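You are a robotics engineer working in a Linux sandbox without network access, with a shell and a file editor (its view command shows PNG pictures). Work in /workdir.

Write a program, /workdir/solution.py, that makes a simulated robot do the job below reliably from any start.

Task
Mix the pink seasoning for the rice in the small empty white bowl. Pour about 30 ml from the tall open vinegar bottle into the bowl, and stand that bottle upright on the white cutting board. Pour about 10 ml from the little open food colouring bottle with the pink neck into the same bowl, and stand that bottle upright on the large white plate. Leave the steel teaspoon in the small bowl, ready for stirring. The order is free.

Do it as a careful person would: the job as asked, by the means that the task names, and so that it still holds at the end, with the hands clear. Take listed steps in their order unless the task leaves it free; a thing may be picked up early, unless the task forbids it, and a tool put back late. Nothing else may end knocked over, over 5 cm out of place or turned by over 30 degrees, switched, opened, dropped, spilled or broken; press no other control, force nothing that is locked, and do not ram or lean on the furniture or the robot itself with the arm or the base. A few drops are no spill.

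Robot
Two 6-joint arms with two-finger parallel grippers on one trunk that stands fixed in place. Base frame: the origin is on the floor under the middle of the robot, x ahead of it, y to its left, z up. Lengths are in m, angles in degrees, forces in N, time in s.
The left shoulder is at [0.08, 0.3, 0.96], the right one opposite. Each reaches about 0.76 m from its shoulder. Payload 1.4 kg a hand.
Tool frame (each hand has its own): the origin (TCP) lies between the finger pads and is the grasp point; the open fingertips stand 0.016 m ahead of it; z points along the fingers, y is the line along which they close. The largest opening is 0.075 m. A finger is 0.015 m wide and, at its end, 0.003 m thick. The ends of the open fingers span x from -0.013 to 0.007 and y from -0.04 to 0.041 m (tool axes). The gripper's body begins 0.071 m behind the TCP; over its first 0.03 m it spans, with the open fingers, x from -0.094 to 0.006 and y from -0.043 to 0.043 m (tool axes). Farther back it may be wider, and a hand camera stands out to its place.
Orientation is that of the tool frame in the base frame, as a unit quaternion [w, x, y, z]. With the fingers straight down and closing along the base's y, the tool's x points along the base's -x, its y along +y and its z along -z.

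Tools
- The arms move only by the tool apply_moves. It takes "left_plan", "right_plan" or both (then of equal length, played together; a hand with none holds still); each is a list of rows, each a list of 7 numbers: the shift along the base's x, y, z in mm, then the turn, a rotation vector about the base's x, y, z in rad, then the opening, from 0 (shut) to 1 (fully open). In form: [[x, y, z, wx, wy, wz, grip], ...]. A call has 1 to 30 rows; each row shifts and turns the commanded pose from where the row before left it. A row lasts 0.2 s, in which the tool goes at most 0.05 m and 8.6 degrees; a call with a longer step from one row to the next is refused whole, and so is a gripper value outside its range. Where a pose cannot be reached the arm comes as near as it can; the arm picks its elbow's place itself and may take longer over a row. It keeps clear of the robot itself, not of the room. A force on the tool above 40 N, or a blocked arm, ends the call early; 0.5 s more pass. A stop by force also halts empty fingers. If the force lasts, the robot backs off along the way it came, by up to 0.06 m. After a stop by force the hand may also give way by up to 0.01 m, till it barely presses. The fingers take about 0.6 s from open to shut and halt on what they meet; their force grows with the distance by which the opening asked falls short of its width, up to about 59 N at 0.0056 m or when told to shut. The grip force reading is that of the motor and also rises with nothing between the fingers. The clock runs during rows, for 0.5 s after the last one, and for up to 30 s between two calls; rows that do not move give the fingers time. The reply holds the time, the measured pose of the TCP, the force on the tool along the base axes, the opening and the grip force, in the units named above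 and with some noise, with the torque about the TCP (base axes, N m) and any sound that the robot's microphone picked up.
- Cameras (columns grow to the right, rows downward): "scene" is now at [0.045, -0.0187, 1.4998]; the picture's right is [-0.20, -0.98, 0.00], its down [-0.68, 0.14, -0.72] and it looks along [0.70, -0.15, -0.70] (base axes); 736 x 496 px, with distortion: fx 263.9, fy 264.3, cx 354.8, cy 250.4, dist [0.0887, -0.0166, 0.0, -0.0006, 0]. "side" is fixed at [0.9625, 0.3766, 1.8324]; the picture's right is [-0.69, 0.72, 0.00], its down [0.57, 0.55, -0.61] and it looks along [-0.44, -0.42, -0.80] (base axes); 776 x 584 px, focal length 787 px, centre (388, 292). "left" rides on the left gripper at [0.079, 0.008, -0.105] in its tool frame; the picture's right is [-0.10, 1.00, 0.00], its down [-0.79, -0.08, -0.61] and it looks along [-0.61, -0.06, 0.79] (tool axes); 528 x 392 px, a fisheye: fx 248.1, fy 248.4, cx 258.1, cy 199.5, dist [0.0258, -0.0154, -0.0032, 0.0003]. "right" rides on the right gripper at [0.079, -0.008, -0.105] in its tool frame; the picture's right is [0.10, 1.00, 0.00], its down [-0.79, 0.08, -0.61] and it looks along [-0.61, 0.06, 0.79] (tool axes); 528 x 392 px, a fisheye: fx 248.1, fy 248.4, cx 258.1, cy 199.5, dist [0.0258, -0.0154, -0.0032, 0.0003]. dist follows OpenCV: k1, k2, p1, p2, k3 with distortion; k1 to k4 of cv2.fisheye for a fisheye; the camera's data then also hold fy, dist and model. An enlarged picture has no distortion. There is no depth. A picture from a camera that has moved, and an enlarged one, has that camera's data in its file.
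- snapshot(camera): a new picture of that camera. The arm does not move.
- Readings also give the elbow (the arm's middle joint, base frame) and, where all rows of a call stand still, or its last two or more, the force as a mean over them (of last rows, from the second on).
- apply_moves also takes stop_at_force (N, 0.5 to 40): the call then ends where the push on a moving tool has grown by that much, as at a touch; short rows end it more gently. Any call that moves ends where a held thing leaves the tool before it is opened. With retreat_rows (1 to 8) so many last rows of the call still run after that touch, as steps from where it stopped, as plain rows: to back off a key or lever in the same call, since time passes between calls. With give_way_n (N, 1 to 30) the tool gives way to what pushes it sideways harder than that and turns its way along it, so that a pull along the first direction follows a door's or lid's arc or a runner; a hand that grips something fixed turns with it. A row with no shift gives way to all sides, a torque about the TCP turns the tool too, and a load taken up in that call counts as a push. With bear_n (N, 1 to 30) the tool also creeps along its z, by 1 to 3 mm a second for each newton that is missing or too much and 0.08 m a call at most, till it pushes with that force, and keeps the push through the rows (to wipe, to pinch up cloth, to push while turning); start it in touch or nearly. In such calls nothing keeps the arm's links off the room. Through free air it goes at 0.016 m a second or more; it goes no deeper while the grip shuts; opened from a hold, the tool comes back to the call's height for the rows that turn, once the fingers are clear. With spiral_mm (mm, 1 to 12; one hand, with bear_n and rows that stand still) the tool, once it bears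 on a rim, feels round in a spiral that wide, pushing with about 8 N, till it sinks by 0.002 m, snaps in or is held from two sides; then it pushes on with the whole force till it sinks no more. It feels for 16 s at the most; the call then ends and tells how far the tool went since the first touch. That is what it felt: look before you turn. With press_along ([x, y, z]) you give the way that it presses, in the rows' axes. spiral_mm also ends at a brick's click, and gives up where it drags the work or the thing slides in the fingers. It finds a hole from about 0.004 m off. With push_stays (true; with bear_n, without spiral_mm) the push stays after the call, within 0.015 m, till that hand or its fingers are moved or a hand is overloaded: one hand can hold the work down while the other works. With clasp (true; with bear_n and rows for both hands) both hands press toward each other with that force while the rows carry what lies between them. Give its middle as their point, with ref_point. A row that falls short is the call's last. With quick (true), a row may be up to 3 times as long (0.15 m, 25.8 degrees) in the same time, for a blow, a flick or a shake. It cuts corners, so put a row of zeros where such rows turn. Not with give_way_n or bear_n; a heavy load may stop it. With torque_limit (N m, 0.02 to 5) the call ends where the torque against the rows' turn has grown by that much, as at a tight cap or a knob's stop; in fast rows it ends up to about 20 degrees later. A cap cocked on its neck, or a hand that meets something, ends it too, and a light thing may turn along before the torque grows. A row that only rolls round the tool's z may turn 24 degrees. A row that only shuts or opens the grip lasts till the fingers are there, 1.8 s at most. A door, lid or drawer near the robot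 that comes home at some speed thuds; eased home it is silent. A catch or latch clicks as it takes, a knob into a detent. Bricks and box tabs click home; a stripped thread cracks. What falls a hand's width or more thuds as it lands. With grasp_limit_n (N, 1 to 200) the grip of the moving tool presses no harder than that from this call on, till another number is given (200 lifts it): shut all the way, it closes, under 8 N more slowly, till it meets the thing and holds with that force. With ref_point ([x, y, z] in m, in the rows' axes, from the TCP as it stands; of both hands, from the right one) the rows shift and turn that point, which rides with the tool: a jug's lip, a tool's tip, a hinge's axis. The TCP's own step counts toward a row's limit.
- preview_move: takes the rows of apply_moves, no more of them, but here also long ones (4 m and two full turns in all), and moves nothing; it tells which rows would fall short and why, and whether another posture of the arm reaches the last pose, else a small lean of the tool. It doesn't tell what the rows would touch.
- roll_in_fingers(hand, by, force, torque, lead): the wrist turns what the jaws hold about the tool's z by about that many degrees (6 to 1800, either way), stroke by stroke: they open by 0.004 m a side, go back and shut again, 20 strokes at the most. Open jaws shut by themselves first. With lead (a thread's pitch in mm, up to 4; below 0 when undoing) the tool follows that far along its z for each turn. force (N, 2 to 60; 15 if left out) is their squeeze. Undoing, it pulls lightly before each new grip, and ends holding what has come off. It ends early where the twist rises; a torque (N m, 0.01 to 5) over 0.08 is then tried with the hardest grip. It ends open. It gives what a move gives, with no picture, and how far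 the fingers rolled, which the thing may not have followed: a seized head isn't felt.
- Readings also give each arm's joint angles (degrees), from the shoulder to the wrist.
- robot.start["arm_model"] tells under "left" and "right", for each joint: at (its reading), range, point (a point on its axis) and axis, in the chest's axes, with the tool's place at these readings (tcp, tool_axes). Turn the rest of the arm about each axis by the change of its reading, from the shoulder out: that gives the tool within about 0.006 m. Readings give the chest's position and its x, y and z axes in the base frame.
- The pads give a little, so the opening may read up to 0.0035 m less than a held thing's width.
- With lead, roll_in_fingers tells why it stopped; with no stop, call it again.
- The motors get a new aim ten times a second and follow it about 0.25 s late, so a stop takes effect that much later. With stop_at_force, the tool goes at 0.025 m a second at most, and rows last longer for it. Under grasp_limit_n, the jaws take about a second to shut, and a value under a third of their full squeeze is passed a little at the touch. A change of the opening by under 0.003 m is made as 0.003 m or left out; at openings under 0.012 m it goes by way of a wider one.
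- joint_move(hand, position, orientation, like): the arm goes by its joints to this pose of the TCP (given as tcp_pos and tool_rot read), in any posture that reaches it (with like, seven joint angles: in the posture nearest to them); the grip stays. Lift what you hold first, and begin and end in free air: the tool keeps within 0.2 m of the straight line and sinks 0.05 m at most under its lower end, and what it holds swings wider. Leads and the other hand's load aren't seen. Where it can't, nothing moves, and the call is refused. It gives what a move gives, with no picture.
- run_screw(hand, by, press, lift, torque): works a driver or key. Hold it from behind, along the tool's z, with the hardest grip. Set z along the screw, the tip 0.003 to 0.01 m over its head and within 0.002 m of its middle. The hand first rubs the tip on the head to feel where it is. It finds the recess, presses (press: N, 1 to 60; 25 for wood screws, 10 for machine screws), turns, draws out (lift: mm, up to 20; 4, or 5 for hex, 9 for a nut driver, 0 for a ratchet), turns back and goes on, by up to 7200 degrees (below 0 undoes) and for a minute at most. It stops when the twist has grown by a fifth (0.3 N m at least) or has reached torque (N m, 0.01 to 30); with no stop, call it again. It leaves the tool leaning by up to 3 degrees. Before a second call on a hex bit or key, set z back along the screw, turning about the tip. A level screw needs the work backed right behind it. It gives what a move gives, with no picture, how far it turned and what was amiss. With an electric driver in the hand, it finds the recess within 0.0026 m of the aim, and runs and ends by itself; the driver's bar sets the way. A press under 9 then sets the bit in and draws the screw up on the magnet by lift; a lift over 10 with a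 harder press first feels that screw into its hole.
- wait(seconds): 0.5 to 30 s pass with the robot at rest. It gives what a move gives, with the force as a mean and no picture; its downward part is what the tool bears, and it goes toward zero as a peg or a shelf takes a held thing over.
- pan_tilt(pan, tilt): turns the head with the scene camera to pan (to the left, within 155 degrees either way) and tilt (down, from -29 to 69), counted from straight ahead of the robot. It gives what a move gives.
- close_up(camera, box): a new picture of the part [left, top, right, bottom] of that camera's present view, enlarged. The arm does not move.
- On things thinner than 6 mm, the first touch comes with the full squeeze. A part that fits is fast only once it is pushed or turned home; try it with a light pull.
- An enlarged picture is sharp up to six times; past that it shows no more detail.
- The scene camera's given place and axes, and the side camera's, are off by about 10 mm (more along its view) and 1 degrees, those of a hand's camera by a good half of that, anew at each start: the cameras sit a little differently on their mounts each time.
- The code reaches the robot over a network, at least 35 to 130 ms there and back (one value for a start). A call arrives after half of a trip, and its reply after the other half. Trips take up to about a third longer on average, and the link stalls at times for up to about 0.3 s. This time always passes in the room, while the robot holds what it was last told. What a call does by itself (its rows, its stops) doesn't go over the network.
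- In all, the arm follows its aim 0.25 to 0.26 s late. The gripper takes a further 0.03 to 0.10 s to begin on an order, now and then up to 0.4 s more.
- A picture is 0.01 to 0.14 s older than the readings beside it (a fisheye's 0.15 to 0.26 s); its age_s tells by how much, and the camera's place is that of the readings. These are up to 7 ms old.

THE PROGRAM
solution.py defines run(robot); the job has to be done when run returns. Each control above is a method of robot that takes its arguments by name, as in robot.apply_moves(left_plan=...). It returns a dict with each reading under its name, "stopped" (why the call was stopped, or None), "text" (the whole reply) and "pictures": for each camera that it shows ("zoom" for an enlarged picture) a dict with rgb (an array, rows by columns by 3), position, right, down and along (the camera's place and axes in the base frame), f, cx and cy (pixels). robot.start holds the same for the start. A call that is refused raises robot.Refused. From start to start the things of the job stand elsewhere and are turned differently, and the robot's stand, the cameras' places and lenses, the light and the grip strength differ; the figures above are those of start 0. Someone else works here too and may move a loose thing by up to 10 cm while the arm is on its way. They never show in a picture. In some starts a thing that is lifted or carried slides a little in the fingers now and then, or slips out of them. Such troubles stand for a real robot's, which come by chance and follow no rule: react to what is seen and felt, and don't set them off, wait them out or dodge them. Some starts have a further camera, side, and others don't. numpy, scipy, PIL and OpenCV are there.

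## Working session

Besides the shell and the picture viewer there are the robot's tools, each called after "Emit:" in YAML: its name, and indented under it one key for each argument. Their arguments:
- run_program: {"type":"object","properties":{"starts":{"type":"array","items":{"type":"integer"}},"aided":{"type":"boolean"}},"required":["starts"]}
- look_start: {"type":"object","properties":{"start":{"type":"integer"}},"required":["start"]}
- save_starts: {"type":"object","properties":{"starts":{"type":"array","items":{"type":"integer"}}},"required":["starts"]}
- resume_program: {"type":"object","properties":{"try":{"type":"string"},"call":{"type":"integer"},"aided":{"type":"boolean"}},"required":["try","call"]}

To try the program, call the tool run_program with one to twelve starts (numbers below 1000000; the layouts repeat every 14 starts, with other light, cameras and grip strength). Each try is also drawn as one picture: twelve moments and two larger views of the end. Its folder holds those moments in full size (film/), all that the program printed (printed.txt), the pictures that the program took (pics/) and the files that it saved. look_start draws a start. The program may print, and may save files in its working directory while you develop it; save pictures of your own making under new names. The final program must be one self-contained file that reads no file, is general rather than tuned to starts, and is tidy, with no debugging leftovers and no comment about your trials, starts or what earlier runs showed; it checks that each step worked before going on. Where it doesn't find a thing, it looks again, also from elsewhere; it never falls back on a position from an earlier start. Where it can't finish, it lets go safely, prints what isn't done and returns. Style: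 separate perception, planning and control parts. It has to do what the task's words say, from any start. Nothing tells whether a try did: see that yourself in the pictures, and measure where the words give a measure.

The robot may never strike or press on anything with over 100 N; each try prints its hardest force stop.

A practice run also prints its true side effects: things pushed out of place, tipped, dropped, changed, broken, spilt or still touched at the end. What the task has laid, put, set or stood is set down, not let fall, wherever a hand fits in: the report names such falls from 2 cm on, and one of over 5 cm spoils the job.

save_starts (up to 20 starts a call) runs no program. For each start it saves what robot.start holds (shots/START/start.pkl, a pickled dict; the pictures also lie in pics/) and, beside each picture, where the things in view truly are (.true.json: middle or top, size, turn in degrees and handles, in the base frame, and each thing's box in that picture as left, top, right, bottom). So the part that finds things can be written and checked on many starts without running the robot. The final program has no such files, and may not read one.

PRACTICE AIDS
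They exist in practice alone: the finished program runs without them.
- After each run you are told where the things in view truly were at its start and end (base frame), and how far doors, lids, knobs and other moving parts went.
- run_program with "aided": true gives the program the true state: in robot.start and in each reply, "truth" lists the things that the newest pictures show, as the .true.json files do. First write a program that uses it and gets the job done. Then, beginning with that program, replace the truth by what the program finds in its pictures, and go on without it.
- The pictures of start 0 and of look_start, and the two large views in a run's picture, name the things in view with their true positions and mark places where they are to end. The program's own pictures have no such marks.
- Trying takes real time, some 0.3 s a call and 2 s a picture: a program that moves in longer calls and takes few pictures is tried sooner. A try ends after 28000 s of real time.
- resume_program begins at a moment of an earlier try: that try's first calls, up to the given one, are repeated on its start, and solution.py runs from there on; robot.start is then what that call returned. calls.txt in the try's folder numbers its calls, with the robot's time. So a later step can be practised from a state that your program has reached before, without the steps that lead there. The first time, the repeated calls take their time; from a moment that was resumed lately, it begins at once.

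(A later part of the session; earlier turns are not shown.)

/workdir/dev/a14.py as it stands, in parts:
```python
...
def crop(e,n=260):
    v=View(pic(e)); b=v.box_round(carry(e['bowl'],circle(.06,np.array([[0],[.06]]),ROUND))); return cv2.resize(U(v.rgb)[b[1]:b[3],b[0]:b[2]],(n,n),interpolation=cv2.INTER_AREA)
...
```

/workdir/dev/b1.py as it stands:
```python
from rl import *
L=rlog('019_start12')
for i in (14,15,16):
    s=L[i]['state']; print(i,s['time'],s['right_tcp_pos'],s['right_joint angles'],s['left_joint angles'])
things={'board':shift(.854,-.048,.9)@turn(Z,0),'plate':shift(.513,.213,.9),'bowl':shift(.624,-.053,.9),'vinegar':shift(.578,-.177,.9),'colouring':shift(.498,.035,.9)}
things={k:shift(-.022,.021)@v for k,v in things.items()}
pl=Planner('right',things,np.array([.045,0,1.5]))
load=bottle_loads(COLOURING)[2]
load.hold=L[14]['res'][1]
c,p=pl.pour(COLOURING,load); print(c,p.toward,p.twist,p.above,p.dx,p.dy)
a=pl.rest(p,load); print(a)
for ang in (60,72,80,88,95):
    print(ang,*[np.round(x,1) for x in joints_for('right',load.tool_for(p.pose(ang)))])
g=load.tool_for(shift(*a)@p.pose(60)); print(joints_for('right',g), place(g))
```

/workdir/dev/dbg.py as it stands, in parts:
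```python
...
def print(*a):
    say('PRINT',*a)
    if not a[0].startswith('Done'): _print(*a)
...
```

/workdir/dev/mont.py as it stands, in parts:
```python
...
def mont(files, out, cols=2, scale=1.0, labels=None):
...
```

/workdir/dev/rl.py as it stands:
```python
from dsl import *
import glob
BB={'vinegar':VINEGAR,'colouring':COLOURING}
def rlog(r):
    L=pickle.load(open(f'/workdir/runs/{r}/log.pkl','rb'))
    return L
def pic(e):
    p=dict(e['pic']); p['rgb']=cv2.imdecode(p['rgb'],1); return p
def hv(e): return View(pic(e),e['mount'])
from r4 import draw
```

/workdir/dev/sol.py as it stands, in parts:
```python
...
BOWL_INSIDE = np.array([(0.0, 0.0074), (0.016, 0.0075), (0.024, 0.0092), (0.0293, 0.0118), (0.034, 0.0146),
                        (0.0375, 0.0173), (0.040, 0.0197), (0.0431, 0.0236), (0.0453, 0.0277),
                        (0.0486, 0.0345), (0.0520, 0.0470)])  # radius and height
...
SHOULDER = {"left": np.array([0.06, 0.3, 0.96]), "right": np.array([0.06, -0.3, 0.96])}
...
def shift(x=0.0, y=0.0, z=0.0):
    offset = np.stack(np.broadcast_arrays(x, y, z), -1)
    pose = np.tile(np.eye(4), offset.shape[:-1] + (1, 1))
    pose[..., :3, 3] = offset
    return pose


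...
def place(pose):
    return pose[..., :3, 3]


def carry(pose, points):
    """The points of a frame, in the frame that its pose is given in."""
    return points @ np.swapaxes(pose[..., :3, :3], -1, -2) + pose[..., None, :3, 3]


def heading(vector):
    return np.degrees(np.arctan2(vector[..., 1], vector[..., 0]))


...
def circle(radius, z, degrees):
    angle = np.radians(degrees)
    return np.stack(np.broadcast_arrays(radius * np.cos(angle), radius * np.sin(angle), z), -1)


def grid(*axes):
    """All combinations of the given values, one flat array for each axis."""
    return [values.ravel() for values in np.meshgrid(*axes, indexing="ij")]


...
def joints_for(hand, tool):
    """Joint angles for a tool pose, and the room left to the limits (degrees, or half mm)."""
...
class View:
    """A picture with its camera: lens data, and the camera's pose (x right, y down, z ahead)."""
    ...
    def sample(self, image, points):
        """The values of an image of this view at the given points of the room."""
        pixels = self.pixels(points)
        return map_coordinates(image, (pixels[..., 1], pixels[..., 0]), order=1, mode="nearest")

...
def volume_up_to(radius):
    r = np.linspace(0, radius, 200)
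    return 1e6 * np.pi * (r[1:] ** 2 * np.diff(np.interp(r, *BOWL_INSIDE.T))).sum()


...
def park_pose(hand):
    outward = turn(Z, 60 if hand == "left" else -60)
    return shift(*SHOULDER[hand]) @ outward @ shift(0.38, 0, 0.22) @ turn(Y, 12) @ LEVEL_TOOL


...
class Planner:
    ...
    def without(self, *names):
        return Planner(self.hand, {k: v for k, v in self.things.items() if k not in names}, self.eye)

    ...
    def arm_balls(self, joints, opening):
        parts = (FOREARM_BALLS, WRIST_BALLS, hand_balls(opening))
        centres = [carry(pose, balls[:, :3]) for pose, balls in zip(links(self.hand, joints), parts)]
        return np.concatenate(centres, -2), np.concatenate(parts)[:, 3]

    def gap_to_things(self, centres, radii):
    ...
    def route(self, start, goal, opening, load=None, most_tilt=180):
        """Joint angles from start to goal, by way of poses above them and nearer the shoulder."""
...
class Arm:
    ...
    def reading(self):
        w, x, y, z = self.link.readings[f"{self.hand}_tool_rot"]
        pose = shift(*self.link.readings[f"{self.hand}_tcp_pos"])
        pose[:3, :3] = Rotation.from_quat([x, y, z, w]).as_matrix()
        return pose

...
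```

View /workdir/runs/019_start12/film.png

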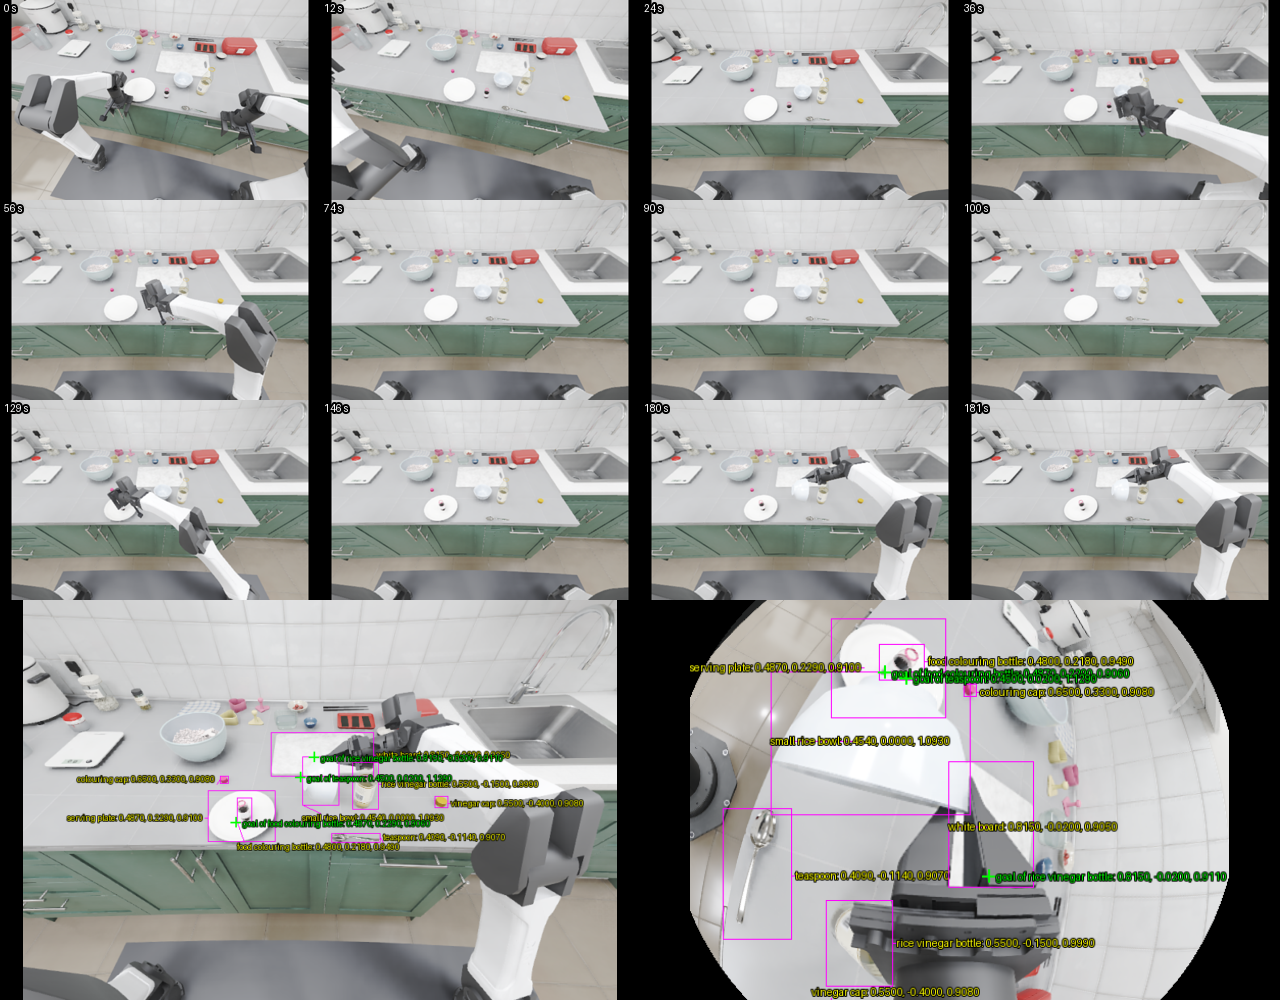

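```bash
cd /workdir/dev; sed -n 44,52p ../runs/019_start12/calls.txt; ls ../runs/019_start12/pics | head -80 | tr '\n' ' '; ls ../runs/019_start12/film; cat >> b1.py <<'E'
start=reading(L[14],'right')
try:
    co=pl.route(start,g,.03,load,65); print(co.round(1))
except Setback as e: print(e)
try:
    co=pl.route(park_pose('right'),g,.03,load,65); print(co.round(1))
except Setback as e: print(e)
j=joints_for('right',g)[0]; ce,ra=pl.arm_balls(j,.03)
free=pl.without('colouring')
print([ (i,round(float(free.gap_to_things(ce[i:i+1],ra[i:i+1])),3)) for i in range(len(ra)) if free.gap_to_things(ce[i:i+1],ra[i:i+1])<.02])
up, back = grid((0, 0.04, 0.08, 0.13, 0.19), (0, 0.08, 0.16))
inward = circle(-back, up, heading(place(g) - SHOULDER['right']))
jj,room=joints_for('right',shift(*inward.T)@g); print(np.c_[up,back,jj,room].round(2))
E
python3 b1.py
```

```text
44 56.8 s apply_moves
45 56.9 s close_up
46 60.0 s apply_moves
47 66.6 s apply_moves
48 68.6 s apply_moves
49 68.6 s close_up
50 68.7 s close_up
51 73.8 s close_up
52 74.0 s close_up
000_left.json 000_left.png 000_right.json 000_right.png 000_scene.json 000_scene.png 000_side.json 000_side.png 007_left.json 007_left.png 011_zoom.json 011_zoom.png 015_zoom.json 015_zoom.png 016_right.json 016_right.png 020_zoom.json 020_zoom.png 024_zoom.json 024_zoom.png 026_scene.json 026_scene.png 027_zoom.json 027_zoom.png 028_zoom.json 028_zoom.png 029_zoom.json 029_zoom.png 036_zoom.json 036_zoom.png 039_zoom.json 039_zoom.png 043_zoom.json 043_zoom.png 045_zoom.json 045_zoom.png 054_zoom.json 054_zoom.png 059_zoom.json 059_zoom.png 060_zoom.json 060_zoom.png 061_zoom.json 061_zoom.png 063_zoom.json 063_zoom.png 064_zoom.json 064_zoom.png 065_zoom.json 065_zoom.png 067_zoom.json 067_zoom.png 068_zoom.json 068_zoom.png 069_zoom.json 069_zoom.png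 071_zoom.json 071_zoom.png 072_zoom.json 072_zoom.png 073_zoom.json 073_zoom.png 075_zoom.json 075_zoom.png 076_zoom.json 076_zoom.png 077_zoom.json 077_zoom.png 079_zoom.json 079_zoom.png 080_zoom.json 080_zoom.png 081_zoom.json 081_zoom.png 083_zoom.json 083_zoom.png 084_zoom.json 084_zoom.png 085_zoom.json 085_zoom.png 00_0s.png
01_12s.png
02_24s.png
03_36s.png
04_56s.png
05_74s.png
06_90s.png
07_100s.png
08_129s.png
09_146s.png
10_180s.png
11_181s.png
14 56.8 [0.4752, 0.0546, 0.9887] [43.1, 22.5, 0.0, 92.7, 7.5, 100.6, 8.0] [-59.9, -24.0, 0.0, 111.5, 14.7, 90.0, -0.3]
15 68.6 [0.2512, -0.627, 1.1819] [-60.2, -21.3, 0.0, 105.1, 22.7, 89.0, 1.0] [-59.9, -24.0, 0.0, 111.5, 14.7, 90.0, -0.3]
16 68.6 [0.2512, -0.627, 1.1819] [-60.2, -21.3, 0.0, 105.1, 22.7, 89.0, 1.0] [-59.9, -24.0, 0.0, 111.5, 14.7, 90.0, -0.3]
3.749463772215004 105.0 -50 0.03 -0.013446045593605606 -0.00664859819019613
[ 0.    -0.015  0.   ]
60 [ 31.3  46.2  44.8  49.8 -18.3 -53.9] 9.4
72 [ 34.   48.   47.1  47.1 -29.  -59.3] 10.9
80 [ 35.6  49.4  49.3  44.2 -35.9 -63.2] 12.3
88 [ 37.   51.   48.8  43.2 -42.8 -67.5] 12.0
95 [ 38.2  52.2  49.2  41.3 -48.6 -71.8] 12.2
(array([ 29.8  ,  43.154,  50.251,  47.053, -17.393, -55.067]), np.float64(12.969982838038934)) [ 0.597 -0.089  1.011]
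[[ 43.   22.4  92.8   7.4 -10.4   7.9]
 [ 43.   24.6  59.7  38.3 -10.4   7.9]
 [ 29.8  43.2  50.3  47.1 -17.4 -55.1]
 [ 29.8  43.2  50.3  47.1 -17.4 -55.1]]
no free way for the right arm
[(46, 0.019), (47, 0.015)]
[[  0.     0.    29.8   43.15  50.25  47.05 -17.39 -55.07  12.97]
 [  0.     0.08  31.4   21.78  83.54  35.53 -18.41 -53.76  46.37]
 [  0.     0.16  33.76   4.61 104.7   32.19 -19.88 -51.82  55.81]
 [  0.04   0.    29.8   48.99  30.25  61.22 -17.39 -55.07   2.67]
 [  0.04   0.08  31.4   22.3   73.71  44.85 -18.41 -53.76  34.51]
 [  0.04   0.16  33.76   4.45  95.77  41.27 -19.88 -51.82  46.73]
 [  0.08   0.    29.8   53.44  13.76  73.26 -17.39 -55.07  -8.74]
 [  0.08   0.08  31.4   24.72  60.92  55.22 -18.41 -53.76  21.54]
 [  0.08   0.16  33.76   5.72  85.19  50.58 -19.88 -51.82  37.42]
 [  0.13   0.    29.8   49.36  13.76  77.34 -17.39 -55.07 -24.35]
 [  0.13   0.08  31.4   33.62  34.1   73.14 -18.41 -53.76   4.05]
 [  0.13   0.16  33.76   9.72  68.55  63.23 -19.88 -51.82  24.77]
 [  0.19   0.    29.8   45.05  13.76  81.65 -17.39 -55.07 -44.75]
 [  0.19   0.08  31.4   39.27  13.76  87.83 -18.41 -53.76 -18.46]
 [  0.19   0.16  33.76  22.34  34.38  84.77 -19.88 -51.82   3.23]]
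```

```bash
cd /workdir/dev; cat a14.py | head -30; cat mont.py; for s in 0 1 2 4 5 6 7 8 9 10 11; do echo "== $s"; grep -v Trying ../runs/019_start$s/printed.txt | cut -c1-330; done
```

```text
from rl import *
ims=[];lab=[]
def crop(e,n=260):
    v=View(pic(e)); b=v.box_round(carry(e['bowl'],circle(.06,np.array([[0],[.06]]),ROUND))); return cv2.resize(U(v.rgb)[b[1]:b[3],b[0]:b[2]],(n,n),interpolation=cv2.INTER_AREA)
if __name__=='__main__':
  for s,t in ((0,44),(1,47),(2,65),(8,40),(9,48),(10,49),(5,28),(4,11),(11,9)):
    L=rlog(f'019_start{s}'); e=[e for e in L if 'bowl' in e][-1]; ims.append(crop(e)); lab.append(f"s{s} {e['res']:.1f} true {t}")
    if s==5: bad=[e for e in L if 'bowl' in e and e['res'] and e['res']>100][0]
    if s in(0,8,5,11,10): ims.append(cv2.resize(U(pic(L[-1])['rgb'])[:,68:460],(260,260))); lab.append(f's{s} end')
  ims.append(crop(bad)); lab.append('138')
  mont(ims,'../view/a.png',5,1,lab)
import sys
from PIL import Image, ImageDraw
def mont(files, out, cols=2, scale=1.0, labels=None):
    ims=[Image.open(f).convert('RGB') if isinstance(f,str) else Image.fromarray(f) for f in files]
    if scale!=1: ims=[i.resize((int(i.width*scale),int(i.height*scale)),Image.LANCZOS) for i in ims]
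    w=max(i.width for i in ims); h=max(i.height for i in ims)
    rows=(len(ims)+cols-1)//cols
    M=Image.new('RGB',(w*cols,h*rows))
    for k,i in enumerate(ims):
        M.paste(i,((k%cols)*w,(k//cols)*h))
        t=labels[k] if labels else (files[k][-28:] if isinstance(files[k],str) else str(k))
        ImageDraw.Draw(M).text(((k%cols)*w+3,(k//cols)*h+3),t,fill=(255,0,0))
    M.save(out)
if __name__=='__main__':
    mont(sys.argv[4:],sys.argv[1],int(sys.argv[2]),float(sys.argv[3]))
== 0
final pool 43.61330056342022
bowl tilt 104
col 87.7:7.0 87.2:7.0 88.8:7.9 89.9:9.2 89.6:9.2 90.3:10.0
vin 84.9:-0.4 85.5:4.8 86.3:14.6 86.8:30.0
== 1
final pool 42.379872974273596
bowl tilt 106
col 83.2:3.5 85.0:1.4 87.8:5.8 88.8:7.9 89.4:8.2 90.7:8.8 90.6:8.9 90.6:9.5
vin 87.1:-2.2 88.1:7.3 88.8:18.9 89.2:27.5 89.0:32.0
== 2
final pool 58.14175489186804
bowl tilt 101
col 83.9:1.4 86.2:6.4 86.5:6.4 88.7:8.8 88.4:8.9 88.4:8.8 83.5:8.5 84.3:8.6 85.0:8.6 85.9:8.7 86.7:8.8 87.3:8.9 86.4:9.1 87.2:9.0 87.6:8.9 86.2:8.7 87.3:8.8 88.2:8.7 88.6:8.9 88.6:9.0 83.5:9.0 82.1:9.0 81.9:9.0 82.5:9.0 83.0:9.0 83.7:9.0 84.1:9.0 84.8:9.0 85.3:9.0 85.3:8.9 79.3:9.0 79.7:9.0 80.1:9.0 80.6:8.9 81.6:9.0 81.6:9.0 76
vin 86.5:-2.3 86.5:-2.3 84.2:-2.3 85.0:-2.3 86.0:-1.4 87.2:8.6 87.7:14.1 88.5:49.4
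== 4
final pool 10.737695074840216
bowl tilt 100
col 86.2:7.4 85.2:7.5 86.7:7.6 87.6:7.9 89.1:10.8
== 5
final pool 29.716532809819775
bowl tilt 103
col 74.1:138.1
vin 86.1:6.9 86.6:8.6 87.7:22.1 87.8:29.6
== 6
final pool 9.21439057226703
bowl tilt 102
col 86.8:1.1 89.3:6.4 89.7:6.7 91.6:9.4
== 7
final pool 9.725876862424345
bowl tilt 101
col 88.9:1.3 91.3:7.9 90.7:7.9 91.6:9.2 91.9:9.3 92.4:9.2 92.9:9.7
== 8
final pool 45.94109100359801
bowl tilt 102
col 85.3:1.8 88.1:9.3 85.9:9.3
vin 89.0:1.7 89.8:11.7 90.5:22.8 90.5:22.7 90.5:22.8 90.5:22.9 79.1:22.6 79.5:22.7 80.2:22.8 80.5:22.8 81.1:22.6 81.5:22.5 82.2:22.5 82.4:23.0 82.7:23.0 83.3:22.8 83.9:22.0 84.3:22.3 85.0:22.5 85.2:23.0 85.9:22.8 86.0:22.6 86.0:22.6 79.0:22.7 79.5:22.4 79.5:22.5 74.5:22.8 75.1:22.5 75.1:23.0 75.5:22.4 76.3:23.0 76.8:22.5 77.2:23
== 9
final pool 41.767482118959094
bowl tilt 104
col 86.2:1.4 88.3:5.8 89.3:7.9 90.0:8.1 91.0:10.4
vin 83.8:-2.4 84.5:3.2 85.4:16.8 85.6:20.2 86.2:32.6
== 10
final pool 47.59095009972604
bowl tilt 104
col 87.1:1.1 89.4:6.5 89.6:7.6 91.2:9.9
vin 78.2:-0.3 79.8:-0.3 86.9:0.7 87.5:5.0 88.7:25.7 88.2:25.4 88.2:25.4 88.9:37.4
== 11
giveup serve did not work
final pool 9.408913403861904
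bowl tilt 106
col 82.0:1.3 84.3:6.3 85.0:8.7 85.1:9.1 85.3:9.3 85.9:9.4
```

```bash
cd /workdir/dev; cat > b2.py <<'E'
from a14 import *
ims=[];lab=[]
for s in (0,4,6,11,1):
    L=rlog(f'019_start{s}'); E=[e for e in L if 'bowl' in e]
    k=next(i for i,e in enumerate(E) if e['res'])
    for e in E[k-2:k+4]:
        ims.append(crop(e,210)); lab.append(f"s{s} t{e['state']['time']:.0f} {e['res'] or 0:.1f}")
mont(ims,'../view/a.png',6,1,lab)
E
python3 b2.py; grep -E "tilt aim|note" ../runs/019_start4/dbg.txt | head -24 | cut -c1-120
```

```text
62 [47 p15] note 0.0 next 74.92
68 [50 p16] wait tilt aim 74.92 read 74.42 err [ 4.  2. -8.] F [0.3, 0.0, -0.4]
72 [53 p17] note 0.0 next 77.83
79 [56 p18] wait tilt aim 77.83 read 77.16 err [  4.   1. -11.] F [4.5, -3.4, 0.4]
84 [59 p19] note 0.0 next 80.75
90 [62 p20] wait tilt aim 80.75 read 80.16 err [  4.   1. -12.] F [3.1, -1.4, -0.6]
95 [65 p21] note 0.0 next 83.67
102 [68 p22] wait tilt aim 83.67 read 82.89 err [  4.   1. -14.] F [4.6, -4.3, -0.3]
107 [71 p23] note 0.0 next 86.58
114 [74 p24] wait tilt aim 86.58 read 86.25 err [  5.   2. -12.] F [2.6, -2.0, 0.8]
119 [77 p25] note 7.4 next 85.64
126 [80 p26] wait tilt aim 85.64 read 85.20 err [  5.   2. -14.] F [2.7, -1.8, -0.3]
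131 [83 p27] note 7.5 next 87.04
139 [86 p28] wait tilt aim 87.04 read 86.70 err [  6.   2. -14.] F [4.9, -3.8, -0.1]
144 [89 p29] note 7.6 next 88.38
151 [92 p30] wait tilt aim 88.38 read 87.56 err [  6.   2. -14.] F [3.8, -3.7, 0.0]
156 [95 p31] note 7.9 next 89.54
164 [98 p32] wait tilt aim 89.54 read 89.06 err [  5.   2. -12.] F [4.7, -3.8, -0.5]
169 [101 p33] note 10.8 next 88.13
```

View /workdir/view/a.png

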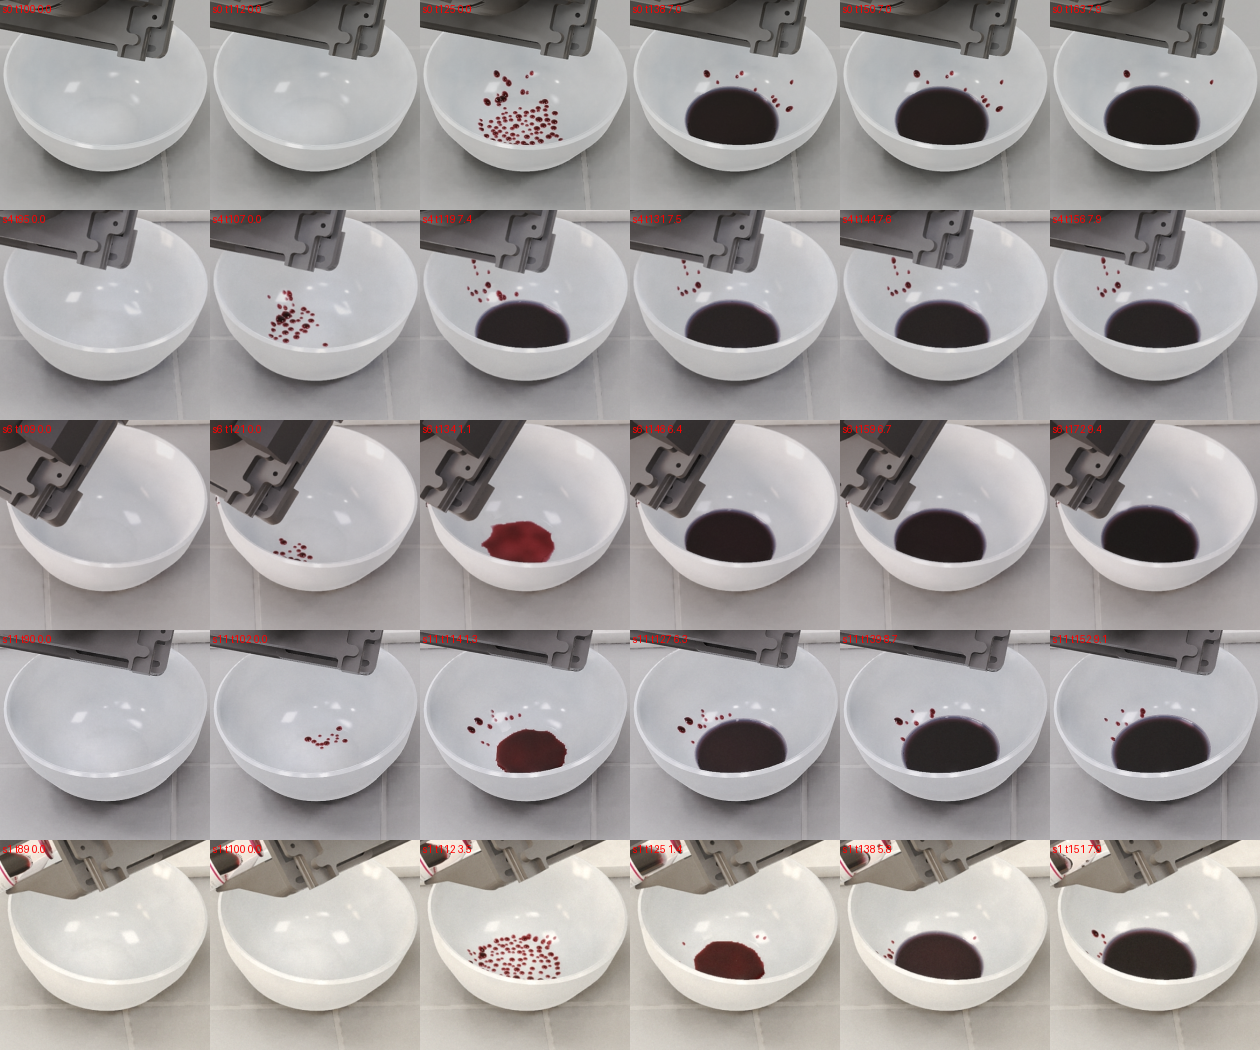

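```bash
cd /workdir/dev; cat > b3.py <<'E'
from a14 import *
def feats(view,bowl):
    angles = heading(place(bowl) - place(view.pose)) + np.arange(-110, 111, 2)
    radii = np.arange(0.01, 0.049, 0.0001)
    walls = circle(radii, np.interp(radii, *BOWL_INSIDE.T), angles[:, None])
    green = gaussian_filter1d(view.sample(view.rgb[..., 1], carry(bowl, walls)), 2, axis=1)
    profile = np.median(green, 0)
    rise = (profile[15:] - profile[:-15]) / np.percentile(profile, 90)
    if rise.max()<.06: return None
    near = np.abs(radii - radii[rise.argmax() + 7]) < 0.004
    R=[]
    for line in green[:, near]:
        st = (line[10:] - line[:-10]).argmax() + 5
        wet, dry = line[:st].min(), line[st:st + 30].max()
        lo=line[:st].argmin()
        R.append([radii[near][lo+np.argmax(line[lo:] > (1-f) * wet + f * dry)] for f in (.1,.2,.5,.8)])
    R=np.array(R); z=np.interp(R,*BOWL_INSIDE.T)
    from scipy.ndimage import median_filter
    rough=np.median(np.abs(z[:,2]-gaussian_filter1d(median_filter(z[:,2],15),4)))
    return np.r_[np.median(z,0)*1000,rough*1000,np.median(z[:,3]-z[:,1])*1000,np.median(z[:,3]-z[:,0])*1000,[volume_up_to(r) for r in np.median(R,0)]]
if __name__=='__main__':
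  for s in (0,1,2,4,5,6,7,8,9,10,11):
    L=rlog(f'019_start{s}'); E=[e for e in L if 'bowl' in e and e['res']]
    last=-9
    for e in E:
        if abs(e['res']-last)<1.2 and e is not E[-1]: continue
        last=e['res']; f=feats(View(pic(e)),e['bowl'])
        if f is not None: print(s,'%4.0f %5.1f'%(e['state']['time'],e['res']),'rough %.3f w28 %.2f w18 %.2f'%tuple(f[4:7]),f[7:].round(1))
E
python3 b3.py
```

```text
0  125   0.0 rough 0.004 w28 0.00 w18 0.00 [0. 0. 0. 0.]
0  138   7.0 rough 0.018 w28 0.78 w18 1.08 [4.7 5.3 6.4 7.3]
0  176   9.2 rough 0.022 w28 0.96 w18 1.26 [6.2 6.8 8.4 9.6]
0  469  14.9 rough 0.068 w28 0.30 w18 0.36 [13.8 14.  14.6 15. ]
0  482  24.6 rough 0.083 w28 0.39 w18 0.46 [23.2 23.6 24.2 24.8]
0  495  40.0 rough 0.134 w28 0.48 w18 0.64 [37.3 38.3 39.3 40.5]
0  532  43.6 rough 0.093 w28 0.60 w18 0.75 [38.8 39.9 41.2 43.1]
1  112   3.5 rough 0.302 w28 0.34 w18 0.44 [2.4 2.5 2.8 3.3]
1  125   1.4 rough 0.036 w28 0.15 w18 0.19 [1.1 1.2 1.3 1.4]
1  138   5.8 rough 0.017 w28 0.78 w18 1.03 [3.7 4.2 5.2 6. ]
1  151   7.9 rough 0.019 w28 0.95 w18 1.20 [5.3 5.9 7.2 8.4]
1  203   9.5 rough 0.035 w28 1.05 w18 1.32 [6.4 7.  8.5 9.9]
1  479   7.3 rough 0.038 w28 0.29 w18 0.37 [6.8 7.  7.4 7.7]
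1  492  16.8 rough 0.066 w28 0.42 w18 0.54 [15.  15.4 16.1 16.7]
1  505  28.5 rough 0.057 w28 0.48 w18 0.65 [26.2 26.5 27.5 28.7]
1  518  37.1 rough 0.059 w28 0.48 w18 0.58 [34.5 35.4 36.4 37.3]
1  532  41.5 rough 0.123 w28 0.63 w18 0.75 [37.3 38.3 39.3 41.2]
1  572  42.4 rough 0.126 w28 0.63 w18 0.82 [37.8 38.8 41.2 42.5]
2  129   1.4 rough 0.029 w28 0.13 w18 0.17 [1.2 1.2 1.4 1.5]
2  141   6.4 rough 0.025 w28 0.88 w18 1.13 [4.1 4.7 5.7 6.6]
2  166   8.8 rough 0.027 w28 1.07 w18 1.32 [5.9 6.4 7.8 9.4]
2 2604   7.3 rough 0.036 w28 0.25 w18 0.34 [6.6 6.9 7.2 7.5]
2 2658  18.1 rough 0.056 w28 0.39 w18 0.47 [17.2 17.5 18.1 19. ]
2 2672  23.7 rough 0.076 w28 0.46 w18 0.54 [22.3 22.9 23.9 24.5]
2 2684  59.0 rough 0.062 w28 0.63 w18 0.88 [54.7 56.2 58.3 59.8]
2 2780  58.1 rough 0.042 w28 0.63 w18 0.88 [54.7 55.5 57.6 59.8]
4  119   7.4 rough 0.026 w28 0.83 w18 1.13 [4.7 5.2 6.5 7.5]
4  169  10.8 rough 0.039 w28 1.13 w18 1.39 [ 7.2  7.8  9.6 11.2]
4  207  10.7 rough 0.046 w28 1.22 w18 1.48 [ 6.9  7.5  9.2 11. ]
5  465   6.9 rough 0.030 w28 0.34 w18 0.39 [6.2 6.4 6.6 7.2]
5  478   8.6 rough 0.034 w28 0.40 w18 0.47 [7.7 7.8 8.4 9. ]
5  491  22.1 rough 0.044 w28 0.46 w18 0.54 [20.7 21.1 22.  23.2]
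5  505  29.6 rough 0.053 w28 0.58 w18 0.65 [27.2 27.5 28.7 30.5]
5  548  29.7 rough 0.079 w28 0.58 w18 0.67 [27.2 27.5 29.2 30.5]
6  134   1.1 rough 0.056 w28 0.19 w18 0.23 [0.9 1.  1.2 1.2]
6  146   6.4 rough 0.014 w28 0.78 w18 1.08 [4.2 4.8 5.9 6.6]
6  172   9.4 rough 0.027 w28 1.02 w18 1.32 [6.4 7.  8.5 9.7]
6  208   9.2 rough 0.024 w28 1.07 w18 1.32 [6.2 6.8 8.2 9.6]
7  126   0.0 rough 0.004 w28 0.00 w18 0.00 [0. 0. 0. 0.]
7  138   1.3 rough 0.045 w28 0.13 w18 0.17 [1.2 1.3 1.3 1.4]
7  151   7.9 rough 0.032 w28 0.98 w18 1.22 [5.1 5.7 7.  8.1]
7  178   9.2 rough 0.021 w28 1.07 w18 1.32 [5.9 6.5 7.9 9.4]
7  256   9.7 rough 0.039 w28 1.15 w18 1.39 [6.2 6.8 8.2 9.9]
8  130   1.8 rough 0.034 w28 0.13 w18 0.17 [1.5 1.6 1.7 1.8]
8  143   9.3 rough 0.029 w28 1.08 w18 1.34 [6.3 6.8 8.4 9.7]
8  543  11.2 rough 0.040 w28 0.30 w18 0.42 [10.4 10.6 11.2 11.5]
8  557  21.2 rough 0.076 w28 0.39 w18 0.54 [19.  19.5 20.4 21.1]
8  570  32.3 rough 0.145 w28 0.48 w18 0.58 [30.  30.5 31.3 32.7]
8 1272  46.1 rough 0.099 w28 1.45 w18 1.74 [36.9 38.3 42.5 45.8]
8 1312  45.9 rough 0.098 w28 1.55 w18 1.83 [36.4 37.8 41.2 45.8]
9  131   1.4 rough 0.036 w28 0.11 w18 0.15 [1.2 1.3 1.4 1.5]
9  144   5.8 rough 0.024 w28 0.74 w18 0.98 [3.7 4.4 5.2 5.9]
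9  157   7.9 rough 0.028 w28 0.89 w18 1.18 [5.2 5.9 7.2 8.2]
9  184  10.4 rough 0.027 w28 1.11 w18 1.39 [ 6.9  7.5  9.2 10.8]
9  443   7.9 rough 0.062 w28 0.24 w18 0.29 [7.  7.2 7.5 7.8]
9  456  13.5 rough 0.034 w28 0.24 w18 0.36 [13.  13.2 13.6 14. ]
9  469  27.2 rough 0.128 w28 0.39 w18 0.46 [24.5 24.8 25.8 26.5]
9  482  30.6 rough 0.106 w28 0.38 w18 0.52 [29.6 30.  30.9 31.8]
9  495  42.9 rough 0.119 w28 0.61 w18 0.75 [39.3 39.9 41.8 43.1]
9  534  41.8 rough 0.098 w28 0.50 w18 0.73 [39.3 39.9 41.8 43.1]
10  136   1.1 rough 0.036 w28 0.13 w18 0.15 [1.  1.  1.1 1.2]
10  148   6.5 rough 0.022 w28 0.88 w18 1.13 [4.  4.5 5.8 6.6]
10  174   9.9 rough 0.023 w28 1.11 w18 1.35 [ 6.3  6.9  8.5 10.1]
10  528  14.5 rough 0.049 w28 0.30 w18 0.42 [14.  14.4 14.8 15.2]
10  541  35.3 rough 0.072 w28 0.48 w18 0.67 [30.9 31.8 32.7 34.1]
10  580  47.0 rough 0.079 w28 0.50 w18 0.75 [42.5 43.1 45.1 46.4]
10  691  47.6 rough 0.097 w28 0.50 w18 0.63 [42.5 43.8 45.1 46.4]
11  114   1.3 rough 0.044 w28 0.11 w18 0.15 [1.1 1.2 1.2 1.3]
11  127   6.3 rough 0.027 w28 0.78 w18 1.03 [4.  4.6 5.6 6.4]
11  139   8.7 rough 0.033 w28 0.98 w18 1.25 [5.9 6.5 7.8 9. ]
11 1031   9.4 rough 0.032 w28 1.12 w18 1.41 [6.  6.6 8.1 9.9]
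```

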